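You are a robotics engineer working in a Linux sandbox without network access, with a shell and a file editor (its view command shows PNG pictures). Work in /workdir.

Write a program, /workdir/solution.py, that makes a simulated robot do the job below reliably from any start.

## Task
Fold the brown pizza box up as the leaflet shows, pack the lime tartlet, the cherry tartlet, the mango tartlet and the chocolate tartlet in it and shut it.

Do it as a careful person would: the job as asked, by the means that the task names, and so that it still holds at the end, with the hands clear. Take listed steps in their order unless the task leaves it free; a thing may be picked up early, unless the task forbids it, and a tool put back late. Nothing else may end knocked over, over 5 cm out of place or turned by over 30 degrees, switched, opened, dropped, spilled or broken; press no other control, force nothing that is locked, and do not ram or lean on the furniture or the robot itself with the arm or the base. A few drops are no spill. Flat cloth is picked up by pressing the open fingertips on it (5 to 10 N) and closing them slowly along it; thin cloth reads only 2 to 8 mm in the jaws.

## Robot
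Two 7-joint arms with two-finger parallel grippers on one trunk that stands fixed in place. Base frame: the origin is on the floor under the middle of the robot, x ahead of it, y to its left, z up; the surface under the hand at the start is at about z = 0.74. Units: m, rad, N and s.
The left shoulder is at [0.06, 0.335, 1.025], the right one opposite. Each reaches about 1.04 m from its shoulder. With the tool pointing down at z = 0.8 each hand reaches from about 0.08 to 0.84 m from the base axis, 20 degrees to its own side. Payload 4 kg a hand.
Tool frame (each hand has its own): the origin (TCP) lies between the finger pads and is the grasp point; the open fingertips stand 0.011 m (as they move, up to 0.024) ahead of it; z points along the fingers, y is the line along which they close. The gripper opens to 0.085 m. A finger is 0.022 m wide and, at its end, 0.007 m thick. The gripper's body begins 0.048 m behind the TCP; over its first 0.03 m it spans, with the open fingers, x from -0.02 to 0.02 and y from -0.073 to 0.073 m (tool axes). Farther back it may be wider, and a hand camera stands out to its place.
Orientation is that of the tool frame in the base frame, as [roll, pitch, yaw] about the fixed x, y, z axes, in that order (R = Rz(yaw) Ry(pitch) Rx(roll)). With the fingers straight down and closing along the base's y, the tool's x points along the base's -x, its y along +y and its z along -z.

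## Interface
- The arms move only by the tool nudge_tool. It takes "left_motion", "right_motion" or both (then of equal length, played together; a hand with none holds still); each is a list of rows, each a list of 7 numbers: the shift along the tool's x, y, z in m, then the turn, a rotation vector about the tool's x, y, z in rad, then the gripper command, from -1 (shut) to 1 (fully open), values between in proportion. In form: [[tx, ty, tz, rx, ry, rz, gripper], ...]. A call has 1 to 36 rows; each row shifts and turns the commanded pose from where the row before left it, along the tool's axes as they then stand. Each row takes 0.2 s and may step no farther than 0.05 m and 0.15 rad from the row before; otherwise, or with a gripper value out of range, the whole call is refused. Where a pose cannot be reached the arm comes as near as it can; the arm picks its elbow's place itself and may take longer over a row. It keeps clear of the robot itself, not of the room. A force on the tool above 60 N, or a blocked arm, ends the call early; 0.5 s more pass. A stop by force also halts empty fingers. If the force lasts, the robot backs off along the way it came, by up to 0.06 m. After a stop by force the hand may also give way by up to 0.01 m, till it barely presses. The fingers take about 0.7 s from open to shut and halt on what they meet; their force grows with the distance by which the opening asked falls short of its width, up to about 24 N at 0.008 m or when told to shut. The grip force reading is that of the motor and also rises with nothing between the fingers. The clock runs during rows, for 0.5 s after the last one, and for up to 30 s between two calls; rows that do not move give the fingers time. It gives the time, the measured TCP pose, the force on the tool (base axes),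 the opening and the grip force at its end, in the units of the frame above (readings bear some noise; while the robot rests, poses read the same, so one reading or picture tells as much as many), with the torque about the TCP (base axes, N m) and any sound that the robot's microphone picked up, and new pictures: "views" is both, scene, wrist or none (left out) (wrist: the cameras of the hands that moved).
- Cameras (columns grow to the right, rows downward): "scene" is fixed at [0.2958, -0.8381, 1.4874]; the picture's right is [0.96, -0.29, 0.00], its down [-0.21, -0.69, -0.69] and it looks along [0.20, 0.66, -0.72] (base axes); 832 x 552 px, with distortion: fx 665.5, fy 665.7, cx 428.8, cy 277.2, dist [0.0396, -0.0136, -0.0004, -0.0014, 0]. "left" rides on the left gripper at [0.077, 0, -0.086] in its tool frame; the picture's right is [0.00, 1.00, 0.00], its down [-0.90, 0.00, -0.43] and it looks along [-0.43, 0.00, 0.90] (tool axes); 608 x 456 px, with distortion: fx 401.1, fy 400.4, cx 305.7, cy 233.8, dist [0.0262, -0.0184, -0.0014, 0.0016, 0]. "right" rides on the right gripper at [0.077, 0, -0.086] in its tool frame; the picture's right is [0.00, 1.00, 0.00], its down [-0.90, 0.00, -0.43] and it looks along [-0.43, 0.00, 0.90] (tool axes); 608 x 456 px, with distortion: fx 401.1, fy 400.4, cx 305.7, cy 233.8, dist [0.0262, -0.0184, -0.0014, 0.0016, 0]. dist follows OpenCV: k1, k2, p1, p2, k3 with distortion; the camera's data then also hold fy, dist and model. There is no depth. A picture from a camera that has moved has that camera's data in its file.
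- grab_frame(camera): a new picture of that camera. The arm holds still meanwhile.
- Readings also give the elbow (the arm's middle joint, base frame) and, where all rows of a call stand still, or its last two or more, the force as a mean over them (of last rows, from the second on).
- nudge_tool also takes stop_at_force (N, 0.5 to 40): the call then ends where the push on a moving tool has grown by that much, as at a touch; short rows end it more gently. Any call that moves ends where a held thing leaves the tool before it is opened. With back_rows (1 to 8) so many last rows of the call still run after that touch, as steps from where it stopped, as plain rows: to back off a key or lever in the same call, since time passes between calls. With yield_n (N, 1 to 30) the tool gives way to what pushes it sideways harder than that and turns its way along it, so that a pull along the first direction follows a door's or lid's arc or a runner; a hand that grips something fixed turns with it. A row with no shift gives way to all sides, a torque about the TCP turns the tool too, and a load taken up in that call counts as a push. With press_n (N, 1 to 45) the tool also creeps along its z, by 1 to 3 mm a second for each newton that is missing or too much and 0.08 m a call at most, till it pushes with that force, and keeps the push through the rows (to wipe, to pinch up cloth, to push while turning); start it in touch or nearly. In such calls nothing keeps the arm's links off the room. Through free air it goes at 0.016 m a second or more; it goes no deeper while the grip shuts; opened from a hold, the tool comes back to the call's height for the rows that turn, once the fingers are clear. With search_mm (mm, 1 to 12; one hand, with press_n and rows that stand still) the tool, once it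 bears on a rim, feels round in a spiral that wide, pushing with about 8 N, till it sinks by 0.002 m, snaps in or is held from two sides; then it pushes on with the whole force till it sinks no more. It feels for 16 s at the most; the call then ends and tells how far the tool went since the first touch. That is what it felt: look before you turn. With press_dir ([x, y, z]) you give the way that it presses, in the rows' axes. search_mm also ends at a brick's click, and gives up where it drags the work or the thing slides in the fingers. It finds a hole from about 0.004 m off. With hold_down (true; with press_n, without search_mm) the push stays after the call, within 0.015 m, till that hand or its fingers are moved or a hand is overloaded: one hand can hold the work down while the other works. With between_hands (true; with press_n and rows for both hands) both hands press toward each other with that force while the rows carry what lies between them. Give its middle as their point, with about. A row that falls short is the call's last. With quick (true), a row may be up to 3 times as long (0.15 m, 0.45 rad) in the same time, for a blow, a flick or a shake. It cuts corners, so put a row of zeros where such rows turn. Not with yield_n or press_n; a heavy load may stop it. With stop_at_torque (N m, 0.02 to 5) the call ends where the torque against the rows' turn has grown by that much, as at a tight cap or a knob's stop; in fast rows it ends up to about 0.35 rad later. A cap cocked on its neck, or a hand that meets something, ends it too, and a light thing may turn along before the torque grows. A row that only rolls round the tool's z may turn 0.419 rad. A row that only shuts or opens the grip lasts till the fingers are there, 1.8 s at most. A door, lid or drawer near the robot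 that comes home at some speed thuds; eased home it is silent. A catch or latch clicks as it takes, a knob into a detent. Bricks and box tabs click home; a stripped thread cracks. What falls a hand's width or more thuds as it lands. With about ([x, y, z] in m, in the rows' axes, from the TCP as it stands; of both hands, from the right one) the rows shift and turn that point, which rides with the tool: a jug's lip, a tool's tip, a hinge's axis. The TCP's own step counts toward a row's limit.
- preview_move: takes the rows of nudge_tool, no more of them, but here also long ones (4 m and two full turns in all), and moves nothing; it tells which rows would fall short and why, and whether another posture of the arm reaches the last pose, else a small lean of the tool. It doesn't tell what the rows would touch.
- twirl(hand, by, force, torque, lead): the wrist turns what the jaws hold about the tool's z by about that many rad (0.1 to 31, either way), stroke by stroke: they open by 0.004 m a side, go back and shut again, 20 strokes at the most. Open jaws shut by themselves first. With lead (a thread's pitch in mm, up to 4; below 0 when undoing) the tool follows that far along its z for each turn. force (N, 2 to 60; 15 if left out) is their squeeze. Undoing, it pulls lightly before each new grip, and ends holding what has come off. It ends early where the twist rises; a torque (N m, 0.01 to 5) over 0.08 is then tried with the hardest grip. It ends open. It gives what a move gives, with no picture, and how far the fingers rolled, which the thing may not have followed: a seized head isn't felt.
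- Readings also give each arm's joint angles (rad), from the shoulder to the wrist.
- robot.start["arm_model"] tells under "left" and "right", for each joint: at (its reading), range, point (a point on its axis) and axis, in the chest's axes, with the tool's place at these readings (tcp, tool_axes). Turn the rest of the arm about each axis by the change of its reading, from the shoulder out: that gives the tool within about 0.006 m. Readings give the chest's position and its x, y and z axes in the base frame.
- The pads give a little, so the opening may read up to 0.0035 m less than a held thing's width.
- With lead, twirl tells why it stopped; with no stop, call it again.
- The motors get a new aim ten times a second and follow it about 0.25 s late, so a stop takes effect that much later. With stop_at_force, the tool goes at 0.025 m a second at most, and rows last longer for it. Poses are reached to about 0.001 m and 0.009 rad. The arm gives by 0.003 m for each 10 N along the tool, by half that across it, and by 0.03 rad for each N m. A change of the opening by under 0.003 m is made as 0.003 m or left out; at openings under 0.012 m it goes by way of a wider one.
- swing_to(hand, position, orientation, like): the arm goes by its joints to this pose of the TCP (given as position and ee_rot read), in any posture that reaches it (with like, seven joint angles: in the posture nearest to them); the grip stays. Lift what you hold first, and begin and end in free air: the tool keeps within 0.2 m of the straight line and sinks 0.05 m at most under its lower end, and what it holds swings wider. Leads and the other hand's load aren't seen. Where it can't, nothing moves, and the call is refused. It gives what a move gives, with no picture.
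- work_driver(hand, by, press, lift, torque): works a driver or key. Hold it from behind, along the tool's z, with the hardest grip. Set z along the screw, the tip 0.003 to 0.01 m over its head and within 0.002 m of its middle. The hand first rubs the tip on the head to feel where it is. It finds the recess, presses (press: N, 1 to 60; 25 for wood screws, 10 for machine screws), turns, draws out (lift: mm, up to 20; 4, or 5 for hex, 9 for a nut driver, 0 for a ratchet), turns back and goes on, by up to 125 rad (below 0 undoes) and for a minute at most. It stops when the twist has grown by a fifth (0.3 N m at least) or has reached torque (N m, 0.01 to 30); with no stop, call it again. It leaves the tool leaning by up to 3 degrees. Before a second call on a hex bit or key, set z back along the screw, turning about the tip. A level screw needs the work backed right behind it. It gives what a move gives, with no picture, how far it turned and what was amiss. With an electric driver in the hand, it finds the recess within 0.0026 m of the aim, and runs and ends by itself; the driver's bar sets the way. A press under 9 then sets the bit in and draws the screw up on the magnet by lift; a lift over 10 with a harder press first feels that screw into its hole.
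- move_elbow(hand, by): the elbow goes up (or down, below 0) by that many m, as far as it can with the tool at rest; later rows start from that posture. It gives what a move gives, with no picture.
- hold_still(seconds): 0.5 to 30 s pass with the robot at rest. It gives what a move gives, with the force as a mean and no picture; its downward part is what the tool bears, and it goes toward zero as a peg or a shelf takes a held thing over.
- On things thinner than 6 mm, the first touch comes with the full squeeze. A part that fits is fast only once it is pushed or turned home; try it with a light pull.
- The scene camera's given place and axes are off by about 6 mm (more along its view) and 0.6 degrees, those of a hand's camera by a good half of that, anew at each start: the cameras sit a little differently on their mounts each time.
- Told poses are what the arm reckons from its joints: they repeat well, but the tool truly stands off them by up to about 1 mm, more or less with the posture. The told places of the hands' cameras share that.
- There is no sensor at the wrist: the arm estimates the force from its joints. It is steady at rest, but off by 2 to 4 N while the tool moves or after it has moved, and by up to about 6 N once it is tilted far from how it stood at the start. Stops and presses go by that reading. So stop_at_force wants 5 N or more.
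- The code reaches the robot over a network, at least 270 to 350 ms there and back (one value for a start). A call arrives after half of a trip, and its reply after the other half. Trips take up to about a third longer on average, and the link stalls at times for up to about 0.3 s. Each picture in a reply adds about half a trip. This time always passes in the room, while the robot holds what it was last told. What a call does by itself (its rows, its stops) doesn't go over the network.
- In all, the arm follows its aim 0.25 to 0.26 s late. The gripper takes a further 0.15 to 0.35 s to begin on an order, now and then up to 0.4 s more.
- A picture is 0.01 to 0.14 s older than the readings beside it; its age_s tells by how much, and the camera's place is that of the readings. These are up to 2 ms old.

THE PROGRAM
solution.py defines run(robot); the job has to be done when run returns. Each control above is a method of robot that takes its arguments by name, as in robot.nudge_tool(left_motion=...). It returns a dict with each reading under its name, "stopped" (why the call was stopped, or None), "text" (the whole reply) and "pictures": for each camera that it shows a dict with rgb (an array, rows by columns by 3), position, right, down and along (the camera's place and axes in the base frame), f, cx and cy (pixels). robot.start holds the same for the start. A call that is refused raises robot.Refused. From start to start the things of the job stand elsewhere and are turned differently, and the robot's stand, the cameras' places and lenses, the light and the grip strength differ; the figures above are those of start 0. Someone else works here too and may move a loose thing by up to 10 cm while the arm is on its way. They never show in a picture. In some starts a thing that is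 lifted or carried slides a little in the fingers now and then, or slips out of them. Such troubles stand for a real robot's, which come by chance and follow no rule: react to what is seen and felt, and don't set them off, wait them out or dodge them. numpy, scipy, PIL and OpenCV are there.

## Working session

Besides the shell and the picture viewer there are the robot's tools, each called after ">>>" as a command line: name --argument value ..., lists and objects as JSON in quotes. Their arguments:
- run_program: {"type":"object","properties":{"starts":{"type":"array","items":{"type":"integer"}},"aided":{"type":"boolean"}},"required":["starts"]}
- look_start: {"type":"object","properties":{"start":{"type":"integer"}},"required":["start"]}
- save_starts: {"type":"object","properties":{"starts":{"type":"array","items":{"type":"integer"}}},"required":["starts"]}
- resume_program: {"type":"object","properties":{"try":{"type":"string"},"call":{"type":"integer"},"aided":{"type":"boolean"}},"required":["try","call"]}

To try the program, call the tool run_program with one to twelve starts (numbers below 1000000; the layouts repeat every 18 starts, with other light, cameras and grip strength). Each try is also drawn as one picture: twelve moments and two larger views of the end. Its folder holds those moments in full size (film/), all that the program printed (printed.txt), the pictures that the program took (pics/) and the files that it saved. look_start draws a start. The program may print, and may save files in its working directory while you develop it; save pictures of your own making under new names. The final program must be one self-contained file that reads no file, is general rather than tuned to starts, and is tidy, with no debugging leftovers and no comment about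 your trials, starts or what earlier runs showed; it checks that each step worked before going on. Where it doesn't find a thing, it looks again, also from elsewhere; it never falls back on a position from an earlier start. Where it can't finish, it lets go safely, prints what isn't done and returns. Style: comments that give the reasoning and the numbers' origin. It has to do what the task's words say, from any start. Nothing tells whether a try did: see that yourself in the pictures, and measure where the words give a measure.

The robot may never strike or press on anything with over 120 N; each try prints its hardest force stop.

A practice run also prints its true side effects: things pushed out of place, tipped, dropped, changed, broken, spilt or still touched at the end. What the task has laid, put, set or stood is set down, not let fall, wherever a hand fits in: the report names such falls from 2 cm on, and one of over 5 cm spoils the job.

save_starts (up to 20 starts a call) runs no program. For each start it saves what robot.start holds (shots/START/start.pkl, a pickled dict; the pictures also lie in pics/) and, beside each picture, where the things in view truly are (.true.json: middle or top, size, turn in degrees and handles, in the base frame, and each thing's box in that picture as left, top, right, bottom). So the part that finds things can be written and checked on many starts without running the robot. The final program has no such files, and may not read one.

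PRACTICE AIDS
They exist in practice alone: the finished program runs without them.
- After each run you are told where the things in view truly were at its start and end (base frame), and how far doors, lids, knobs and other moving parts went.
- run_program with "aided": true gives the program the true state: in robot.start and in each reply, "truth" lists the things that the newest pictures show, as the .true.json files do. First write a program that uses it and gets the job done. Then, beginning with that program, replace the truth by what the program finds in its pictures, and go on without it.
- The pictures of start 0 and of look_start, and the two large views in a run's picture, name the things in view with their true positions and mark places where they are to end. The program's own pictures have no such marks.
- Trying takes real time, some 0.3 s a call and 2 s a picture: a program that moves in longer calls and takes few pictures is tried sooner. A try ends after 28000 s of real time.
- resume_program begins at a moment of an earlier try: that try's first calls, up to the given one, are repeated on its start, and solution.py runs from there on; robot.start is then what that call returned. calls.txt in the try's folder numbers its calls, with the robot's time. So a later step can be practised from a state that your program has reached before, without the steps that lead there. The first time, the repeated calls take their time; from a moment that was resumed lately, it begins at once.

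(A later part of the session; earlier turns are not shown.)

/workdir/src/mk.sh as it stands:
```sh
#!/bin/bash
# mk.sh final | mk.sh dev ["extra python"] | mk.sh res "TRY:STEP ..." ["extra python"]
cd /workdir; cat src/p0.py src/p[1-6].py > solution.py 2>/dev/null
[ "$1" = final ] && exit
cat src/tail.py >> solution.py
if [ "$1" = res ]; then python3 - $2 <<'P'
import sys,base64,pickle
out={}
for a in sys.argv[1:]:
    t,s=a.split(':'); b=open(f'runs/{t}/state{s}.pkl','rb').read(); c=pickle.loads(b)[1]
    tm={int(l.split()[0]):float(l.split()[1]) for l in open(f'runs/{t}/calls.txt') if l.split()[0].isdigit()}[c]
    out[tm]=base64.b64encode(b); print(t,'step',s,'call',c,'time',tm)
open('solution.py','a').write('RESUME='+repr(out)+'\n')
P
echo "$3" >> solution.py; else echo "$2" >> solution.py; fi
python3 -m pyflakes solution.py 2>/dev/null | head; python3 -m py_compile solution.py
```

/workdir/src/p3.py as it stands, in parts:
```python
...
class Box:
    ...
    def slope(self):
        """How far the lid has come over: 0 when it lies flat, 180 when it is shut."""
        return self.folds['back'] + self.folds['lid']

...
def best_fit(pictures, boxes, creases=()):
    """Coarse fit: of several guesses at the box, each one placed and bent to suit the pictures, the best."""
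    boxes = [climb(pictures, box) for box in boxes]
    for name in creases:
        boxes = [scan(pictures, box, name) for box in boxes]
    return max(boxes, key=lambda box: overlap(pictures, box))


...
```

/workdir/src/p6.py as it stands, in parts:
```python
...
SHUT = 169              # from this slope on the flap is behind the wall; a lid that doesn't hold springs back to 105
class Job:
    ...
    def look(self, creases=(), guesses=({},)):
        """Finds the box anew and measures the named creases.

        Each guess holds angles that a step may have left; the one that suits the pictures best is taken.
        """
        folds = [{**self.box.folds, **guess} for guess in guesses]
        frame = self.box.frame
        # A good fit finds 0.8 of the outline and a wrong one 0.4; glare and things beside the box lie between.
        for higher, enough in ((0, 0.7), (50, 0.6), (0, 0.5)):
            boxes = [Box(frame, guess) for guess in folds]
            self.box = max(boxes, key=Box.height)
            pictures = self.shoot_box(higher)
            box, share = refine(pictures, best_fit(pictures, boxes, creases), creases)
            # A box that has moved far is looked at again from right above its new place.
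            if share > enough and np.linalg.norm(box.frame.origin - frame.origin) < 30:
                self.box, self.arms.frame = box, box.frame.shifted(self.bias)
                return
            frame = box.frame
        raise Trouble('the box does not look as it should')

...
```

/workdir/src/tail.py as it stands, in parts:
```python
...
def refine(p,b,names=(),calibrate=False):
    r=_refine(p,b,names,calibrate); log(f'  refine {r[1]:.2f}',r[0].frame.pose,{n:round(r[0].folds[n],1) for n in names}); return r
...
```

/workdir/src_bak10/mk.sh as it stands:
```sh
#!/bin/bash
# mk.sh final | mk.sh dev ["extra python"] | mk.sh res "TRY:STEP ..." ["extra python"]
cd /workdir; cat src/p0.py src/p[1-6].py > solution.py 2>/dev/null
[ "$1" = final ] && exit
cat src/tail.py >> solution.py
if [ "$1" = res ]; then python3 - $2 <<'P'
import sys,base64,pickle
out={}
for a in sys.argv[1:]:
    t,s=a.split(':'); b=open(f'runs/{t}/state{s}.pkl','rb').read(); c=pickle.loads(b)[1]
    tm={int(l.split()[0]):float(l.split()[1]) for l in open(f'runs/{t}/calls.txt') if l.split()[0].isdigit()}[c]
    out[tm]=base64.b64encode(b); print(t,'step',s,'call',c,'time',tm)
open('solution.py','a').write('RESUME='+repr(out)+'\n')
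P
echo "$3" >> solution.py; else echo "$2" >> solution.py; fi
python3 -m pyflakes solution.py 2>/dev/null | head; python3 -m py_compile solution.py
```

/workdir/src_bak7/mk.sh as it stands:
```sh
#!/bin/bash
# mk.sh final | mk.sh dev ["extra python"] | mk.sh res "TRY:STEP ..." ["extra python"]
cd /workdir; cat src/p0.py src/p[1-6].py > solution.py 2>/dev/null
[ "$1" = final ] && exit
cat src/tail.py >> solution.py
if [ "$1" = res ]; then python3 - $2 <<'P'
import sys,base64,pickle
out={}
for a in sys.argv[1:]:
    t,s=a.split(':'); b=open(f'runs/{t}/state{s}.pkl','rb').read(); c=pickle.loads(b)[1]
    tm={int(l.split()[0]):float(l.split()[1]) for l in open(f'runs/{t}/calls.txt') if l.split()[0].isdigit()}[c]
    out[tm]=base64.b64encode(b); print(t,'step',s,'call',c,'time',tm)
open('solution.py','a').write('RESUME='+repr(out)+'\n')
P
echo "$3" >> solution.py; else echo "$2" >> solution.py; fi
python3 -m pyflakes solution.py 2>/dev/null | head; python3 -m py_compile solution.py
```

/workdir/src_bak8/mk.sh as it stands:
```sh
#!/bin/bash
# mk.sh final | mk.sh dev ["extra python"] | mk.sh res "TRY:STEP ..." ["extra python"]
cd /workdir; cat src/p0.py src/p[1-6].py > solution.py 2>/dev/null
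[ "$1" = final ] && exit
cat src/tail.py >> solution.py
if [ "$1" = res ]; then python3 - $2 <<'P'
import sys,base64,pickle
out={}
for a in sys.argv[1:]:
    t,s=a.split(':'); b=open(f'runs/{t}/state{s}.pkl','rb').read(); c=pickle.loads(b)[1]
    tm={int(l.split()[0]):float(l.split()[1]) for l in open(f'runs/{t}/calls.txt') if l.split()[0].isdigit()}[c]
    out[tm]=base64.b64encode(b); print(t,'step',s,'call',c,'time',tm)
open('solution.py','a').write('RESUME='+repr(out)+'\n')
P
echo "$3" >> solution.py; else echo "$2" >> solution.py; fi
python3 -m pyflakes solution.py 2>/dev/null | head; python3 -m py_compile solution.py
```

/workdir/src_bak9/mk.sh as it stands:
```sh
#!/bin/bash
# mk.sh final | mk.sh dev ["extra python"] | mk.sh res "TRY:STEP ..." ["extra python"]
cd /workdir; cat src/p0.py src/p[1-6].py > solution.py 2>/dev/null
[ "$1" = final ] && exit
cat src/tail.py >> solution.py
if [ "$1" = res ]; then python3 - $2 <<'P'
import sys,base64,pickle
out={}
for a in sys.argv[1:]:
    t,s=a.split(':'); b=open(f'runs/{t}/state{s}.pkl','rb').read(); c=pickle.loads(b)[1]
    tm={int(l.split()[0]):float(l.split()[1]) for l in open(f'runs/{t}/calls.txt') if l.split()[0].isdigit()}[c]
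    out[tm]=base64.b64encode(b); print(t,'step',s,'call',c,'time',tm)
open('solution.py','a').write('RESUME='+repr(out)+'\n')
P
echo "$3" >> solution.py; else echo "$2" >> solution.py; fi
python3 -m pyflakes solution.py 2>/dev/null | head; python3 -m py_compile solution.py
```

```bash
cd /workdir; python3 - <<'E'
s=open('src/p6.py').read()
old="""            box, share = refine(pictures, best_fit(pictures, boxes, creases), creases)
"""
new="""            box = best_fit(pictures, boxes, creases)
            # A shut lid lies within the tray's outline, where no edge tells its angle more finely.
            box, share = refine(pictures, box, creases if box.slope() < SHUT else ())
"""
assert old in s; open('src/p6.py','w').write(s.replace(old,new))
E
for r in 47 42 44; do echo == $r; grep -n -B7 -A12 "trouble" runs/089_start$r/log.txt | cut -c1-250; done
```

```text
== 47
217-[161] 630s pick<pack_one:887 l[430.3 429.3 261.2] F[-0.5 -0.5 -0.4] r[ 481.5 -335.1    7.2] F[-2.2 -0.1 -0.8] g70.4/0.0
218-[162] 634s pick<pack_one:892 l[430.3 429.3 261.2] F[-0.5 -0.5 -0.4] r[ 481.3 -335.8    7.4] F[-0.6 -1.7 -1.1] g52.0/2.0 stopped in row 8 (right hand): the held thing left the tool; the commanded pose is now the measured one
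219-[163] 636s pick<pack_one:893 l[430.3 429.3 261.2] F[-0.5 -0.4 -0.5] r[ 481.4 -335.8    7.5] F[-0.8 -1.6 -1.4] g51.6/1.7
220-[164] 644s carry<pack_one:915 l[430.3 429.3 261.1] F[-0.6  0.2  0.3] r[590.3  31.9  72.1] F[-1.   0.8 -0.5] g51.6/1.1
221-[165] 647s carry<pack_one:922 l[430.3 429.3 261.2] F[-0.4  0.   0.4] r[589.9  31.7   9.3] F[-1.5 -0.3 -0.8] g51.6/0.7
222-[166] 649s let_go<carry:945 l[430.3 429.3 261.2] F[-0.5  0.3  0.3] r[590.3  32.2   9. ] F[-2.6 -0.2 -1.1] g63.2/0.1
223-[167] 651s let_go<carry:946 l[430.3 429.3 261.1] F[-0.5  0.3  0.3] r[590.   32.4  73.6] F[-1.8 -0.2 -0.8] g63.2/0.1
224:[167]   trouble: the cherry tartlet slipped out
225-[168] 654s withdraw<attempt:251 l[430.3 429.3 261.2] F[-0.4  0.2  0.4] r[574.4  32.8 128.7] F[-3.3 -0.3 -1.2] g63.2/0.0
226-[169] 658s shoot<shoot_box:754 l[ 557.9 -202.4  240.6] F[-0.4  1.5  3.4] r[546.3 134.1 319.2] F[-0.9  1.5 -0.9]
227-[169]   refine 0.97 [553.1  72.3  -2. ] {'back': np.float64(43.7), 'lid': np.float64(15.0)}
228-[169]   LOOK box[553.1  72.3  -2. ] back=43.7/None lid=15.0/None bias0.7 | 
229-[170] 663s pick<pack_one:870 l[557.9 202.4 240.5] F[ 0.4 -0.2  3.2] r[ 429.5 -430.2  259.8] F[-0.6 -1.4 -0.4]
230-[171] 666s shoot<pick:754 l[587.   30.3  64. ] F[-0.9 -0.8  1.6] g84.8/0.1 r[ 429.6 -429.9  259.9] F[-2.  -0.8 -0.1]
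231-[172] 669s pick<pack_one:886 l[588.   30.9  51.6] F[ 0.5 -0.4  1.6] g70.0/0.0 r[ 429.7 -429.9  259.8] F[-2.  -0.8 -0.2]
232-[173] 671s pick<pack_one:887 l[587.9  31.2   5.9] F[ 0.4 -0.3  0.4] g70.0/0.0 r[ 429.7 -429.9  259.9] F[-2.  -0.8 -0.3]
233-[174] 675s pick<pack_one:892 l[587.9  31.3   6.3] F[-0.6  0.1  1.9] g52.0/1.3 r[ 429.7 -429.9  259.9] F[-2.1 -0.8 -0.2]
234-[175] 676s pick<pack_one:893 l[588.   31.3   6.4] F[-0.8  0.   2. ] g52.0/2.2 r[ 429.7 -429.9  259.9] F[-2.  -0.8 -0.1]
235-[176] 679s carry<pack_one:915 l[587.8  31.1  54.5] F[-0.5 -2.   1.4] g52.0/1.4 r[ 429.7 -429.9  259.8] F[-2.  -0.7 -0.1]
236-[177] 682s carry<pack_one:922 l[587.7  31.6   6.1] F[-0.1 -0.3  1.4] g52.0/1.2 r[ 429.7 -429.9  259.9] F[-2.  -0.7 -0.1]
== 42
260-[196] 754s pick<pack_one:886 l[430.1 430.6 259. ] F[-1.7  1.3  0.6] r[ 674.2 -466.2   51.9] F[-1.4  0.1 -0.9] g70.3/0.1
261-[197] 756s pick<pack_one:887 l[430.1 430.6 259. ] F[-1.9  1.3  0.6] r[ 674.1 -465.9    3.4] F[-2.4  1.3 -1.4] g70.3/0.1
262-[198] 760s pick<pack_one:892 l[430.1 430.6 259. ] F[-1.8  1.3  0.5] r[ 673.8 -465.8    4. ] F[-1.6  0.9  0.6] g52.8/3.4
263-[199] 761s pick<pack_one:893 l[430.1 430.6 259. ] F[-1.8  1.2  0.5] r[ 673.8 -465.7    3.8] F[-1.6  0.9  0.6] g52.8/3.8
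264-[200] 766s carry<pack_one:915 l[430.1 430.6 259. ] F[-1.7  1.1  0.7] r[ 538.4 -246.2   69.2] F[-1.5  0.2 -1.1] g51.3/0.1 stopped in row 19 (right hand): the held thing left the tool; the commanded pose is now the measured one
265-[201] 768s let_go<carry:945 l[430.1 430.6 259. ] F[-1.7  1.1  0.7] r[ 538.5 -246.1   69.3] F[-1.6  0.6 -1.2] g63.1/0.2
266-[202] 770s let_go<carry:946 l[430.1 430.6 259. ] F[-1.8  1.2  0.7] r[ 537.8 -246.3  134.1] F[-0.6 -1.1  0.9] g63.1/0.1
267:[202]   trouble: a move ended early (stopped in row 19 (right hand): the held thing left the tool; the commanded pose is now the measured one)
268-[203] 771s withdraw<attempt:251 l[430.1 430.6 259. ] F[-1.7  1.2  0.7] r[ 537.7 -246.   133.9] F[-0.4 -1.3  0.5] g63.1/0.1
269-[204] 775s shoot<shoot_box:754 l[568.9 105.6 320.3] F[-2.4  0.4  0.9] r[ 573.9 -232.1  240.7] F[-1.6  3.2 -2.8]
270-[204]   refine 0.96 [ 571.8 -100.4    1. ] {'back': np.float64(41.6), 'lid': np.float64(17.6)}
271-[204]   LOOK box[ 571.8 -100.4    1. ] back=41.6/None lid=17.6/None bias1.1 | 
272-[205] 780s pick<pack_one:870 l[430.5 430.2 260.2] F[-1.9  0.2  1.7] r[ 573.8 -231.9  239.9] F[-4.1  4.4  0.5]
273-[206] 784s shoot<pick:754 l[429.8 429.9 260.3] F[-2.1  0.   1.4] r[ 538.1 -245.7   63.2] F[-2.2  0.9  0.2] g85.1/0.1
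274-[207] 786s pick<pack_one:886 l[429.7 429.9 260.3] F[-2.1  0.1  1.4] r[ 537.6 -246.4   51.7] F[-2.5  1.7 -2. ] g69.9/0.1
275-[208] 789s pick<pack_one:887 l[429.7 429.9 260.3] F[-2.   0.1  1.3] r[ 537.5 -246.2    3.2] F[-1.6  0.3 -1.9] g69.9/0.1
276-[209] 792s pick<pack_one:892 l[429.7 429.9 260.3] F[-2.   0.1  1.3] r[ 538.  -246.4    3.3] F[-2.1 -1.4 -0.6] g52.4/3.1
277-[210] 794s pick<pack_one:893 l[429.7 429.9 260.3] F[-2.   0.1  1.3] r[ 537.9 -246.4    3.2] F[-2.1 -1.4 -0.7] g52.4/2.9
278-[211] 798s carry<pack_one:915 l[429.7 429.9 260.4] F[-2.   0.   1.2] r[ 536.5 -135.4   68.6] F[-0.8  0.3 -0.9] g52.4/2.6
279-[212] 801s carry<pack_one:922 l[429.8 429.9 260.3] F[-1.8  0.   1.2] r[ 536.7 -134.9    6.7] F[-2.9 -1.3 -1.1] g52.4/2.6
== 44
197-[143] STEP 13 pack the tartlets
198-[144] 576s pick<pack_one:870 l[542.3  99.1 318.9] F[-1.1 -1.5  1.7] r[ 430.3 -429.7  260.6] F[-1.5  0.7  2.2]
199-[145] 580s shoot<pick:754 l[443.3 287.   67.4] F[0.2 1.3 3.6] g85.3/0.0 r[ 430.4 -429.5  260.7] F[-1.4 -0.2  2.1]
200-[146] 585s shoot<pick:754 l[475.7 255.9  67.5] F[-1.8 -0.1  1.5] g85.3/0.1 r[ 430.4 -429.5  260.7] F[-2.3  0.3  1.2]
201-[147] 588s pick<pack_one:881 l[476.1 256.5 256.3] F[-1.3  1.8  2.4] g85.3/0.1 r[ 430.5 -429.3  260.6] F[-2.8  0.6  1.2]
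202-[148] 592s shoot<look_out:754 l[600.7 330.8 349.7] F[-1.1 -1.6  1.6] r[ 599.8 -329.9  349. ] F[-0.7  0.5  1.6]
203-[149] 595s shoot<look_out:754 l[601.  149.4 328.9] F[-1.8 -1.4  2.3] r[ 599.2 -149.4  329.4] F[-0.8  0.4  2.3]
204:[149]   trouble: the lime tartlet was not where it had been
205-[150] 597s withdraw<attempt:251 l[601.1 150.1 329.1] F[-2.  -1.1  2.2] r[ 599.3 -149.7  329.5] F[-0.8  0.3  2.5]
206-[151] 600s shoot<shoot_box:754 l[542.8 100.3 319.8] F[-0.5 -2.4  1.8] r[ 540.5 -237.7  240.1] F[-0.2 -0.4  1.6]
207-[151]   refine 0.94 [ 541.  -107.1   -0.3] {'back': np.float64(41.8), 'lid': np.float64(17.6)}
208-[151]   LOOK box[ 541.  -107.1   -0.3] back=41.8/None lid=17.6/None bias0.2 | 
209-[152] 605s pick<pack_one:870 l[542.7 100.  319.8] F[-2.1  1.3  1.5] r[ 430.  -430.3  260.5] F[-1.1  0.9  1.6]
210-[153] 610s shoot<pick:754 l[507.4 211.4  67.7] F[0.7 0.7 1.6] g85.3/0.1 r[ 430.3 -430.1  260.7] F[-1.7  0.3  2.3]
211-[154] 612s pick<pack_one:886 l[508.4 212.3  54.3] F[0.  0.6 1.7] g69.9/0.1 r[ 430.3 -430.1  260.6] F[-1.5  0.3  2.3]
212-[155] 615s pick<pack_one:887 l[508.  212.4   6.8] F[-1.9  1.5  0.4] g69.9/0.1 r[ 430.3 -430.1  260.6] F[-1.7  0.2  2.3]
213-[156] 618s pick<pack_one:892 l[508.4 212.8   7. ] F[-1.9  1.2  2.4] g52.5/2.0 r[ 430.3 -430.1  260.6] F[-1.6  0.1  2.3]
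214-[157] 619s pick<pack_one:893 l[508.4 212.7   6.9] F[-1.9  1.1  2.5] g52.5/2.5 r[ 430.3 -430.1  260.6] F[-1.6  0.2  2.3]
215-[158] 627s carry<pack_one:915 l[580.9 -67.4  71.7] F[-1.7  2.1  3.4] g52.5/2.3 r[ 430.3 -430.1  260.6] F[-1.1  0.1  2.1]
216-[159] 631s carry<pack_one:922 l[580.3 -67.2   8.9] F[-1.2  1.5  1.4] g52.5/2.5 r[ 430.3 -430.1  260.6] F[-1.2  0.2  1.9]
--
252-[189] 734s pick<pack_one:886 l[429.4 430.  260.4] F[-2.1 -0.8  2.1] r[ 609.2 -472.3   52.1] F[-1.6  0.7  1.9] g69.9/0.1
253-[190] 737s pick<pack_one:887 l[429.4 430.  260.4] F[-2.2 -0.7  2.2] r[ 608.8 -471.6    4. ] F[-0.9  0.7  0.1] g69.9/0.0
254-[191] 740s pick<pack_one:892 l[429.4 430.  260.4] F[-2.2 -0.7  2.2] r[ 608.8 -471.9    4.5] F[-1.8  0.5  0. ] g52.8/3.3
255-[192] 742s pick<pack_one:893 l[429.4 430.  260.4] F[-2.1 -0.7  2.2] r[ 608.8 -471.9    4.4] F[-1.8  0.5  0. ] g52.8/3.2
256-[193] 745s carry<pack_one:915 l[429.4 429.9 260.5] F[-0.7 -2.   3.2] r[ 548.2 -344.8   21.9] F[ 0.5 -1.2  1.5] g50.8/0.0 stopped in row 10 (right hand): the held thing left the tool; the commanded pose is now the measured one
257-[194] 747s let_go<carry:945 l[429.4 430.  260.4] F[-0.3 -2.2  3.2] r[ 548.5 -344.8   21.6] F[-0.3 -0.6  1.1] g62.9/0.0
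258-[195] 749s let_go<carry:946 l[429.5 430.  260.4] F[-0.1 -3.   3.1] r[ 548.5 -344.8   86.5] F[-0.3  0.5  0.3] g62.9/0.0
259:[195]   trouble: a move ended early (stopped in row 10 (right hand): the held thing left the tool; the commanded pose is now the measured one)
260-[196] 750s withdraw<attempt:251 l[429.4 430.  260.4] F[-0.1 -3.1  3.1] r[ 548.7 -344.6  129.9] F[-1.4 -0.3  0.4] g62.9/0.0
261-[197] 754s shoot<shoot_box:754 l[542.2  99.7 320.3] F[-2.7 -0.4  1.1] r[ 540.5 -237.3  239.7] F[-1.8 -0.7  0.2]
262-[197]   refine 0.99 [ 541.2 -107.    -0.3] {'back': np.float64(41.8), 'lid': np.float64(17.7)}
263-[197]   LOOK box[ 541.2 -107.    -0.3] back=41.8/None lid=17.7/None bias0.2 | 
264-[198] 760s pick<pack_one:870 l[429.6 430.1 260.3] F[ 0.  -0.1  0.7] r[ 540.6 -237.1  239.5] F[-0.8  0.6  1.1]
265-[199] 764s shoot<pick:754 l[429.7 430.  260.4] F[-0.9 -0.7  0.1] r[ 548.7 -344.    63.6] F[-2.1 -0.5  1.1] g85.3/0.1
266-[200] 766s shoot<pick:754 l[429.7 429.9 260.4] F[ 0.6 -1.4 -0.1] r[ 564.3 -365.4   64.4] F[-1.4  0.   2.1] g85.3/0.0
267-[201] 769s pick<pack_one:886 l[429.8 429.9 260.4] F[ 0.6 -1.4  0. ] r[ 563.7 -365.9   51.5] F[-1.9  0.7  1.7] g69.9/0.2
268-[202] 772s pick<pack_one:887 l[429.8 429.9 260.4] F[ 0.7 -1.3 -0.1] r[ 563.4 -365.9    3.4] F[-1.1 -0.2  0.1] g69.9/0.2
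269-[203] 775s pick<pack_one:892 l[429.7 430.  260.4] F[ 0.5 -1.4  0. ] r[ 563.8 -365.8    3.8] F[-1.3  0.9  1.5] g51.9/2.0
270-[204] 776s pick<pack_one:893 l[429.7 429.9 260.4] F[ 0.5 -1.3  0. ] r[ 563.8 -365.7    3.7] F[-1.3  0.9  1.5] g51.9/1.8
271-[205] 781s carry<pack_one:915 l[429.7 430.  260.5] F[-0.4 -0.5  0.9] r[ 504.  -141.3   68.2] F[-1.4 -1.2  1.5] g51.9/1.6
```

```bash
cd /workdir; cat src/p0.py src/p1.py src/p4.py src/p5.py
```

```text
"""Folds a pizza box from its flat blank, packs four tartlets in it and shuts it.

The creases are folded in the leaflet's order: sides, ears, front wall, back wall, the lid's wings and
flap, and last the lid. One hand holds the card down while the shut fingers of the other, used as a
peg, fold it. Card springs back, so each crease is folded past its place and held there for a while.
The wings and the flap need the table under them for that, so the back wall is folded by swinging the
tray up, and the box lies on its lid until they are done.

The hand cameras find the blank by fitting a model of its panels to its outline, and after each step
the same fit measures the creases.

Lengths are in mm and angles in degrees, except where the robot is spoken to.
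"""
from contextlib import suppress

import cv2
import numpy as np
from scipy.spatial import KDTree
from scipy.spatial.transform import Rotation

X, Y, Z = np.eye(3)
TABLE_Z = 0.74          # m, from the task
HANDS = ('left', 'right')


class Trouble(Exception):
    """A step did not go as it should."""


# --------------------------------------------------------------------------- geometry

def vec(*values):
    return np.array(values, float)


def unit(v):
    return np.asarray(v, float) / np.linalg.norm(v)


def sind(angle):
    return np.sin(np.radians(angle))


def cosd(angle):
    return np.cos(np.radians(angle))


def turned(axis, angle):
    """Matrix of a turn by `angle` degrees about a unit axis."""
    return cv2.Rodrigues(np.asarray(axis, float) * np.radians(angle))[0]


def tool_axes(along, camera):
    """Tool frame whose fingers point `along` and whose camera stands out toward `camera`."""
    z = unit(along)
    x = unit(camera - z * (camera @ z))
    return np.column_stack([x, np.cross(z, x), z])


class Frame:
    """A frame that lies on the table top, in mm and degrees.

    With hand = -1 its y axis is mirrored, so that one set of paths serves for a lid on either side.
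    """

    def __init__(self, x=0.0, y=0.0, yaw=0.0, hand=1):
        self.pose, self.hand = vec(x, y, yaw), hand
        self.axes = turned(Z, yaw) @ np.diag([1, hand, 1])
        self.origin = vec(x, y, 0)

    def to_room(self, points):
        return np.asarray(points, float) @ self.axes.T + self.origin

    def from_room(self, points):
        return (np.asarray(points, float) - self.origin) @ self.axes

    def shifted(self, by):
        return Frame(*self.to_room(by)[:2], self.pose[2], self.hand)


ROOM = Frame()          # the base frame in mm, with z counted from the table top


def in_mm(position):
    """A position as the robot tells it, in the room frame."""
    return (np.asarray(position, float) - TABLE_Z * Z) * 1000


# --------------------------------------------------------------------------- the table and the tartlets

CELL = 2.0              # mm, of the maps seen from above
GRID = np.stack(np.meshgrid(np.arange(200, 960, CELL), np.arange(-660, 660, CELL), [0.0], indexing='ij'), -1)[:, :, 0]
RIM = 19.0              # height of a tartlet's rim; it is 54 mm across there and 30 mm high in all
FILLINGS = ('lime', 'cherry', 'mango', 'chocolate')


def ring(inner, outer):
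    """A filter that gives the mean over a ring (mm)."""
    reach = np.arange(-int(outer / CELL), int(outer / CELL) + 1) * CELL
    radius = np.hypot(*np.meshgrid(reach, reach))
    mask = (radius >= inner) & (radius <= outer)
    return (mask / mask.sum()).astype(np.float32)


def mean_over(layer, inner, outer):
    return cv2.filter2D(layer.astype(np.float32), -1, ring(inner, outer), borderType=cv2.BORDER_CONSTANT)


def filling_of(rgb, distance):
    """Names a filling by its colour, in shares of the cream's brightness; `distance` is from the middle."""
    rgb = rgb / np.percentile(rgb[distance < 12, 0], 80)
    red, green, blue = np.median(rgb[(distance > 13) & (distance < 19)], 0)
    if green - blue < 0.23:     # 0.05 for the dark fillings, 0.43 for the light ones
        return 'cherry' if 2 * red - green > 1 else 'chocolate'     # 1.4 and 0.5
    # A bright picture turns both light ones the same yellow, but the lime's leaf stays green.
    red, green, blue = rgb[distance < 19].T
    return 'lime' if np.percentile(green - np.maximum(red, blue), 98) > 0.07 else 'mango'


def find_tartlets(picture):
    """The tartlets that a picture shows whole, by filling: a white star, 20 mm across, in a disc of warm colours."""
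    pixels = picture.project(GRID + RIM * Z)
    rgb, warm = picture.at(picture.rgb, pixels), np.clip(picture.at(picture.warmth, pixels) / 0.2 - 0.4, 0, 1)
    seen = picture.at(picture.clear, pixels) > 0.99
    # Seen at a slant the cream, which stands above the rim, would seem to lie farther from the camera.
    pixels = picture.project(GRID + (RIM + 4) * Z)
    cream = ((picture.at(picture.warmth, pixels) < 0.25)
             & (picture.at(picture.rgb.min(2), pixels) > 1.25 * mean_over(rgb.min(2), 13, 20)))
    # A clear star scores 0.9 and the leaflet's drawings up to 0.6. A slant blurs a star down to 0.5; then the
    # disc's outline has to show too, which it does on the table though not on card.
    star = mean_over(cream, 0, 9) - 2 * mean_over(cream, 13, 20)
    disc = mean_over(warm, 21, 26) - mean_over(warm, 29, 34)
    likely = (star > 0.72) | ((cv2.dilate(star, np.ones((5, 5))) > 0.4) & (disc > 0.38))
    likely &= (mean_over(warm > 0.35, 13, 24) > 0.85) & (mean_over(seen, 0, 27) > 0.97)
    score = likely * np.maximum(star, 2 * disc)
    found = {}
    while score.max() > 0:
        distance = np.linalg.norm(GRID - GRID.reshape(-1, 3)[score.argmax()], axis=2)
        found.setdefault(filling_of(rgb, distance), GRID[(distance < 7) & (score > 0.85 * score.max())].mean(0))
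        score[distance < 40] = 0
    return found


class Table:
    """What the pictures show of the table top around the box."""

    def __init__(self, pictures, box, tartlets):
        top, other = np.zeros((2, *GRID.shape[:2]), bool)
        for picture in pictures:
            pixels = picture.project(GRID)
            hidden = cv2.dilate(picture.silhouette(box.corners()), np.ones((9, 9), np.uint8)) > 0
            top |= picture.at(picture.table, pixels) > 0.5
            other |= picture.at(picture.clear & ~hidden, pixels) > 0.99
        # The means bridge the dark joints between the boards.
        top = mean_over(top, 0, 10) > 0.5
        other = mean_over(other & ~top, 0, 6) > 0.9
        for place in tartlets.values():
            distance = np.linalg.norm(GRID - place, axis=2)
            top, other = top | (distance < 45), other & (distance > 55)
        self.top, x = top, GRID[:, 0, 0]
        # The near edge runs along y, where "other" gives way to table; the leaflet stands beyond the box.
        ahead = np.abs(GRID[0, :, 1]) < 300
        turn = np.cumsum((other[:, ahead].sum(1) - top[:, ahead].sum(1)) * (x < 560))
        self.edge = x[np.flatnonzero(turn == turn.max())[-1]] + CELL / 2
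        self.leaflet = GRID[other & (GRID[..., 0] > self.edge + 150)]


# --------------------------------------------------------------------------- paths of a finger on the card

# The shut fingers act as one peg. Its tip reaches 11 mm to the camera's side and the opposite one
# (the narrow sides), and 7 mm, higher up 12.5 mm, to the flat sides. Card yields at about 0.22 N m a
# crease, bends back by 15 degrees without a trace, and keeps 0.6 of a fold that is held for 8 s.
CREASE_MOMENT = 220     # N mm
KEPT = 0.6


class Fold:
    """A flat panel that a narrow side of the peg folds up by its free edge."""

    def __init__(self, crease, out, length, camera, lift):
        self.crease, self.out, self.length = vec(*crease, MID), out, length
        self.camera, self.lift = camera, lift      # lift: the force (N) at the edge that folds the panel

    def radial(self, angle):
        return cosd(angle) * self.out + sind(angle) * Z

    def normal(self, angle):
        return -sind(angle) * self.out + cosd(angle) * Z

    def angle_at(self, rise):
        return np.degrees(np.arcsin(rise / self.length))

    def way(self, angle, push=None, rows=1, depth=0, lean=0, off=0):
        """The peg, leaning outward, against the panel at that angle, its tip `depth` past the edge."""
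        along = -Z * cosd(lean) - self.out * sind(lean)
        edge = self.crease + self.length * self.radial(angle) - MID * self.normal(angle) + off * self.out
        corner = edge + depth * (along if angle + lean < 90 else -self.radial(angle))
        return Way(corner - 11 * self.normal(90 - lean), along, self.camera, 0, push, rows)

    def angle_under(self, tip, lean):
        """The angle of the panel on which the leaning peg's corner rests."""
        arm = tip + 11 * self.normal(90 - lean) - self.crease
        return np.degrees(np.arctan2(arm[2], arm @ self.out) + MID / np.hypot(arm[2], arm @ self.out))


def holding(place, lean, push, camera=-X):
    """Waypoints above the card, and from there down onto it, for the hand that holds the box."""
    along = unit(-Z - lean)
    axes = tool_axes(along, camera)
    tip = vec(*place, CARD + 11 * abs(axes[2, 0]) + 5 * abs(axes[2, 1]))
    return [Way(vec(*place, 100), along, camera, 0), Way(tip + 8 * Z)], [Way(tip, rows=2), Way(push=push, rows=3)]


def in_nooks(across):
    """Two pegs that cage the flat blank; for each its place, its way out of that, and its push.

    One stands in the corner between a front ear and the inner wall, the other one in the notch between
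    the opposite back ear and its wing. They press lightly on the table, so as not to ride over the card.
    """
    toward = unit(vec(-217 * across, 307, 0))
    return ((vec(99.3 * across, -157, 0), vec(0.7 * across, -0.7, 0), 2 * toward - 5 * Z),
            (vec(-118 * across, 150.3, 0), vec(-1.4 * across, 0.6, 0), -2 * toward - 5 * Z))


def around_ear(across, end, angle):
    """The peg on an ear's outer face, low down and leaning away from it, so that it tips the side least.

    A side that tips in by 2 degrees sets the ear's corner on the floor, where it catches in a slot. So while the
    ear passes the slots, the peg slides toward the crease, and its friction holds the side out.
    """
    radial = cosd(angle) * end * Y - sind(angle) * across * X
    normal = -sind(angle) * end * Y - cosd(angle) * across * X
    radius = np.interp(angle, [-42, 0, 50, 110, 150], [36, 44, 40, 26, 34])
    peg = MID + np.abs(normal) @ vec(11, 9, 0)
    return Way(vec(93 * across, 93.3 * end, 9) + radius * radial - peg * normal, -Z - 0.12 * end * Y, -X, 0)


def over_front(angle, radius, ahead=11, wall=90, push=None, rows=2):
    """The peg on the inner wall, `angle` from upright, as that rolls over the front wall, which stands at `wall`.

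    The peg's middle is `ahead` of the touch. The two creases of the wall's top share the turn unevenly; `top` is
    the first one's measured part.
    """
    top = np.interp(angle, [0, 90, 130, 150, 165, 180], [0, 66, 88, 93, 85, 70])
    up = lambda tilt: vec(0, sind(tilt), cosd(tilt))
    touch = vec(0, -96.6, MID) + 42.9 * up(wall - 90) + 6.9 * up(top) + radius * up(angle) - MID * up(angle + 90)
    lean = np.interp(angle, [120, 160], [0, 0.1])
    push = CREASE_MOMENT / (radius + 3) * up(angle + 90) if push is None else vec(0, *push)
    return Way(touch + vec(0, ahead, -11 * lean), -Z - lean * Y, Y, 0, push, rows)


def at_foot(wall, turn, height, push=(0, 0), rows=2):
    """The peg against the foot of the inner wall (at y = `wall`), turned from a narrow side (0) to a flat one (90)."""
    tip = vec(0, wall + 11 * cosd(turn) + 12.5 * sind(turn), height)
    return Way(tip, -Z - 0.12 * Y, turned(Z, turn) @ Y, 0, vec(0, *push), rows)


def on_tray(angle, push=0, off=0, rows=1):
    """The peg, leaning by 35 degrees, on the middle of the front wall of a tray that stands `angle` off the table.

    That is 23 mm above the floor's crease, so a push square to the wall folds that crease with little friction.
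    """
    out, up = vec(0, -cosd(angle), sind(angle)), vec(0, sind(angle), cosd(angle))
    tip = vec(0, 96.8, MID) + (193.4 + MID + 7 * abs(cosd(angle + 35)) + off) * out + 23 * up
    return Way(tip, vec(0, sind(35), -cosd(35)), -X, 0, -push * out, rows)


def lid_axes(slope):
    """Along the lid, and out of its inner face, when it has come that far from lying flat."""
    return vec(0, cosd(slope), sind(slope)), vec(0, -sind(slope), cosd(slope))


def lid_point(back, lid, distance):
    """A point on the lid's middle line and mid thickness, that far from its crease."""
    return vec(0, 96.8, MID) + 43 * lid_axes(back)[0] + distance * lid_axes(back + lid)[0]


def on_lid(back, lid, distance, lean, force=None, drag=0.0, rows=1):
    """The peg, leaning away from the box, with its tip against the lid's outer face."""
    along, inward = lid_axes(back + lid)
    if force is None:
        force = CREASE_MOMENT / (distance + np.interp(back, [80, 90], [30, 0]))
    # As the lid comes over, the touch wanders from the peg's bulge to its tip's far corner.
    peg = np.interp(back + lid + lean - 90, [0, 35, 80, 100], [12.5, 7, 7, -7]) * vec(0, -cosd(lean), sind(lean))
    return Way(lid_point(back, lid, distance) - MID * inward - peg, vec(0, -sind(lean), -cosd(lean)), -X, 0,
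               force * (inward + drag * along), rows)


def at_front(y, z, lean, push=None, rows=1):
    """The peg, leaning out over the front wall, with its corner that faces the box at (y, z)."""
    side, up = lid_axes(lean)
    return Way(vec(0, y, z) - 11 * side, -up, Y, 0, push, rows)
```

```bash
cd /workdir; cp -r src src_bak11; src/mk.sh final; awk 'length>120{print FILENAME": "FNR": "length}' solution.py; python3 -m pyflakes solution.py; python3 -m py_compile solution.py; wc -l solution.py; grep -n "open(\|pickle\|truth" solution.py
```

```text
1475 solution.py
python3.13: No module named pyflakes
```

>>> run_program --starts '[198,200,203,205,207,208,210,211,212,202,199,201]' --aided false

```text
start 198: the program ran to its end; ended at 843 s after 222 calls; force stops 0; side effects: tartlet broken; picture: runs/090_start198/film.png
truly, at the start (base frame, m): brown pizza box middle [0.473, -0.071, 0.741], turned 163.0 degrees; lime tartlet middle [0.546, 0.23, 0.755], turned 13.0 degrees; brown pizza box inside top [0.473, -0.073, 0.743], turned 163.0 degrees; cherry tartlet middle [0.511, -0.523, 0.755], turned -168.0 degrees; mango tartlet middle [0.749, 0.186, 0.755], turned -150.0 degrees; chocolate tartlet middle [0.661, -0.372, 0.755], turned 172.0 degrees; brown pizza box left lid wing middle [0.505, -0.325, 0.741], turned to 0.0 degrees (shut 90.0, open 0.0); brown pizza box lid middle [0.407, -0.293, 0.741], turned to 0.0 degrees (shut 90.0, open 0.0); brown pizza box back wall middle [0.439, -0.185, 0.741], turned to -0.0 degrees (shut 90.0, open 0.0); brown pizza box right front ear middle [0.399, 0.076, 0.741], turned to 0.0 degrees (shut 90.0, open 0.0); brown pizza box left back ear middle [0.548, -0.216, 0.741], turned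 to 0.0 degrees (shut 90.0, open 0.0); brown pizza box inner wall middle [0.521, 0.089, 0.741], turned to 0.0 degrees (shut 90.0, open 0.0); brown pizza box wall top middle [0.514, 0.066, 0.741], turned to 0.0 degrees (shut 90.0, open 0.0); brown pizza box front wall middle [0.507, 0.042, 0.741], turned to -0.0 degrees (shut 90.0, open 0.0); brown pizza box lid flap middle [0.376, -0.397, 0.741], turned to 0.0 degrees (shut 90.0, open 0.0); brown pizza box right lid wing middle [0.307, -0.266, 0.741], turned to 0.0 degrees (shut 90.0, open 0.0)
truly, at the end (base frame, m): brown pizza box middle [0.505, 0.07, 0.741], turned 179.0 degrees; brown pizza box inside top [0.505, 0.068, 0.743], turned 179.0 degrees; brown pizza box wall top middle [0.507, 0.164, 0.784], turned to 91.3 degrees (shut 90.0, open 0.0); brown pizza box front wall middle [0.507, 0.167, 0.763], turned to 89.3 degrees (shut 90.0, open 0.0); brown pizza box lid flap middle [0.507, 0.155, 0.764], turned to 85.8 degrees (shut 90.0, open 0.0); brown pizza box inner wall middle [0.507, 0.16, 0.763], turned to 87.8 degrees (shut 90.0, open 0.0); brown pizza box lid middle [0.505, 0.063, 0.783], turned to 93.8 degrees (shut 90.0, open 0.0); brown pizza box left lid wing middle [0.591, 0.064, 0.766], turned to 94.8 degrees (shut 90.0, open 0.0); brown pizza box right lid wing middle [0.419, 0.067, 0.766], turned to 93.9 degrees (shut 90.0, open 0.0); brown pizza box left side middle [0.597, 0.068, 0.763], turned to 89.8 degrees (shut 90.0, open 0.0); brown pizza box right side middle [0.413, 0.072, 0.763], turned to 89.4 degrees (shut 90.0, open 0.0); brown pizza box back wall middle [0.503, -0.028, 0.763], turned to 87.1 degrees (shut 90.0, open 0.0); box leaflet middle [0.872, -0.102, 0.873], turned -85.0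 degrees
truly, parts that move: brown pizza box left lid wing turns from 90 (shut) to 0 (open) degrees: 0 at the start, 0 to 159.3 on the way, 94.8 at the end; brown pizza box lid turns from 90 (shut) to 0 (open) degrees: 0 at the start, -1.3 to 93.8 on the way, 93.8 at the end; brown pizza box back wall turns from 90 (shut) to 0 (open) degrees: -0 at the start, -0.1 to 90.6 on the way, 87.1 at the end; brown pizza box right front ear turns from 90 (shut) to 0 (open) degrees: 0 at the start, -27.9 to 146.5 on the way, 89.5 at the end; brown pizza box left back ear turns from 90 (shut) to 0 (open) degrees: 0 at the start, -27.9 to 148.1 on the way, 89.3 at the end; brown pizza box inner wall turns from 90 (shut) to 0 (open) degrees: 0 at the start, 0 to 103.4 on the way, 87.8 at the end; brown pizza box wall top turns from 90 (shut) to 0 (open) degrees: 0 at the start, 0 to 97.6 on the way, 91.3 at the end; brown pizza box front wall turns from 90 (shut) to 0 (open) degrees: -0 at the start, -0.1 to 91.8 on the way, 89.3 at the end
Done: the box is folded, packed and shut.

start 200: the program ran to its end; ended at 775 s after 203 calls; force stops 0; side effects: none; picture: runs/090_start200/film.png
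truly, at the start (base frame, m): brown pizza box middle [0.502, -0.019, 0.741], turned 11.0 degrees; lime tartlet middle [0.543, 0.441, 0.755], turned -115.0 degrees; brown pizza box inside top [0.501, -0.017, 0.743], turned 11.0 degrees; cherry tartlet middle [0.395, -0.38, 0.755], turned -120.0 degrees; mango tartlet middle [0.636, 0.363, 0.755], turned 111.0 degrees; chocolate tartlet middle [0.67, -0.332, 0.755], turned 85.0 degrees; brown pizza box inner wall middle [0.533, -0.183, 0.741], turned to 0.0 degrees (shut 90.0, open 0.0); brown pizza box wall top middle [0.528, -0.159, 0.741], turned to 0.0 degrees (shut 90.0, open 0.0); brown pizza box lid middle [0.458, 0.209, 0.741], turned to 0.0 degrees (shut 90.0, open 0.0); brown pizza box front wall middle [0.524, -0.135, 0.741], turned to -0.0 degrees (shut 90.0, open 0.0); brown pizza box lid flap middle [0.438, 0.315, 0.741], turned to 0.0 degrees (shut 90.0, open 0.0); brown pizza box left front ear middle [0.413, -0.158, 0.741], turned to 0.0 degrees (shut 90.0, open 0.0); brown pizza box right lid wing middle [0.559, 0.231, 0.741], turned to 0.0 degrees (shut 90.0, open 0.0); brown pizza box left lid wing middle [0.356, 0.192, 0.741], turned to 0.0 degrees (shut 90.0, open 0.0); brown pizza box back wall middle [0.479, 0.098, 0.741], turned to -0.0 degrees (shut 90.0, open 0.0); brown pizza box right front ear middle [0.635, -0.115, 0.741], turned to 0.0 degrees (shut 90.0, open 0.0)
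truly, at the end (base frame, m): brown pizza box middle [0.484, -0.071, 0.741], turned 0.0 degrees; brown pizza box inside top [0.484, -0.069, 0.743], turned 0.0 degrees; brown pizza box wall top middle [0.485, -0.165, 0.785], turned to 90.6 degrees (shut 90.0, open 0.0); brown pizza box front wall middle [0.485, -0.168, 0.763], turned to 89.3 degrees (shut 90.0, open 0.0); brown pizza box lid flap middle [0.485, -0.157, 0.765], turned to 86.8 degrees (shut 90.0, open 0.0); brown pizza box inner wall middle [0.485, -0.161, 0.763], turned to 88.5 degrees (shut 90.0, open 0.0); brown pizza box lid middle [0.484, -0.064, 0.783], turned to 92.8 degrees (shut 90.0, open 0.0); brown pizza box right lid wing middle [0.57, -0.067, 0.767], turned to 94.1 degrees (shut 90.0, open 0.0); brown pizza box left lid wing middle [0.398, -0.068, 0.767], turned to 93.1 degrees (shut 90.0, open 0.0); brown pizza box right side middle [0.576, -0.07, 0.763], turned to 89.6 degrees (shut 90.0, open 0.0); brown pizza box left side middle [0.392, -0.072, 0.763], turned to 89.2 degrees (shut 90.0, open 0.0); brown pizza box back wall middle [0.483, 0.026, 0.763], turned to 87.8 degrees (shut 90.0, open 0.0); box leaflet middle [0.808, 0.075, 0.873], turned -76.0 degrees
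truly, parts that move: brown pizza box inner wall turns from 90 (shut) to 0 (open) degrees: 0 at the start, 0 to 105.6 on the way, 88.5 at the end; brown pizza box wall top turns from 90 (shut) to 0 (open) degrees: 0 at the start, 0 to 97.7 on the way, 90.6 at the end; brown pizza box lid turns from 90 (shut) to 0 (open) degrees: 0 at the start, -1.1 to 92.8 on the way, 92.8 at the end; brown pizza box front wall turns from 90 (shut) to 0 (open) degrees: -0 at the start, -0 to 91.9 on the way, 89.3 at the end; brown pizza box lid flap turns from 90 (shut) to 0 (open) degrees: 0 at the start, 0 to 115.6 on the way, 86.8 at the end; brown pizza box left front ear turns from 90 (shut) to 0 (open) degrees: 0 at the start, -27.9 to 145.5 on the way, 89.5 at the end; brown pizza box right lid wing turns from 90 (shut) to 0 (open) degrees: 0 at the start, 0 to 157.9 on the way, 94.1 at the end; brown pizza box left lid wing turns from 90 (shut) to 0 (open) degrees: 0 at the start, 0 to 156.1 on the way, 93.1 at the end
Done: the box is folded, packed and shut.

start 203: the program ran to its end; ended at 326 s after 71 calls; force stops 0; side effects: none; picture: runs/090_start203/film.png
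truly, at the start (base frame, m): brown pizza box middle [0.601, 0.109, 0.741], turned 36.0 degrees; lime tartlet middle [0.603, 0.505, 0.755], turned -14.0 degrees; brown pizza box inside top [0.6, 0.11, 0.743], turned 36.0 degrees; cherry tartlet middle [0.638, -0.334, 0.755], turned 28.0 degrees; mango tartlet middle [0.761, 0.412, 0.755], turned 68.0 degrees; chocolate tartlet middle [0.624, -0.173, 0.755], turned -174.0 degrees; brown pizza box right lid wing middle [0.549, 0.359, 0.741], turned to 0.0 degrees (shut 90.0, open 0.0); brown pizza box right back ear middle [0.625, 0.27, 0.741], turned to 0.0 degrees (shut 90.0, open 0.0); brown pizza box lid middle [0.467, 0.297, 0.741], turned to 0.0 degrees (shut 90.0, open 0.0); brown pizza box back wall middle [0.532, 0.205, 0.741], turned to -0.0 degrees (shut 90.0, open 0.0); brown pizza box left front ear middle [0.58, -0.055, 0.741], turned to 0.0 degrees (shut 90.0, open 0.0); brown pizza box lid flap middle [0.403, 0.385, 0.741], turned to 0.0 degrees (shut 90.0, open 0.0); brown pizza box left lid wing middle [0.381, 0.239, 0.741], turned to 0.0 degrees (shut 90.0, open 0.0); brown pizza box right side middle [0.693, 0.175, 0.741], turned to 0.0 degrees (shut 90.0, open 0.0); brown pizza box left side middle [0.509, 0.043, 0.741], turned to 0.0 degrees (shut 90.0, open 0.0); brown pizza box left back ear middle [0.441, 0.139, 0.741], turned to 0.0 degrees (shut 90.0, open 0.0)
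truly, at the end (base frame, m): brown pizza box middle [0.529, -0.081, 0.742], turned 0.0 degrees; lime tartlet middle [0.603, 0.505, 0.755], turned -14.0 degrees; brown pizza box inside top [0.529, -0.079, 0.743], turned 0.0 degrees; cherry tartlet middle [0.638, -0.334, 0.755], turned 28.0 degrees; mango tartlet middle [0.761, 0.412, 0.755], turned 68.0 degrees; chocolate tartlet middle [0.709, -0.228, 0.755], turned -173.0 degrees; brown pizza box lid middle [0.529, 0.15, 0.741], turned to -0.0 degrees (shut 90.0, open 0.0); brown pizza box front wall middle [0.528, -0.199, 0.742], turned to -0.0 degrees (shut 90.0, open 0.0); brown pizza box lid flap middle [0.529, 0.259, 0.741], turned to 0.0 degrees (shut 90.0, open 0.0); brown pizza box wall top middle [0.528, -0.224, 0.741], turned to 0.0 degrees (shut 90.0, open 0.0); brown pizza box left lid wing middle [0.425, 0.153, 0.742], turned to 0.0 degrees (shut 90.0, open 0.0); brown pizza box inner wall middle [0.528, -0.249, 0.742], turned to 0.1 degrees (shut 90.0, open 0.0); brown pizza box right lid wing middle [0.633, 0.153, 0.742], turned to 0.0 degrees (shut 90.0, open 0.0); brown pizza box left front ear middle [0.415, -0.201, 0.742], turned to 0.0 degrees (shut 90.0, open 0.0); brown pizza box left side middle [0.415, -0.081, 0.742], turned to 0.0 degrees (shut 90.0, open 0.0); brown pizza box right front ear middle [0.641, -0.201, 0.742], turned to -0.0 degrees (shut 90.0, open 0.0)
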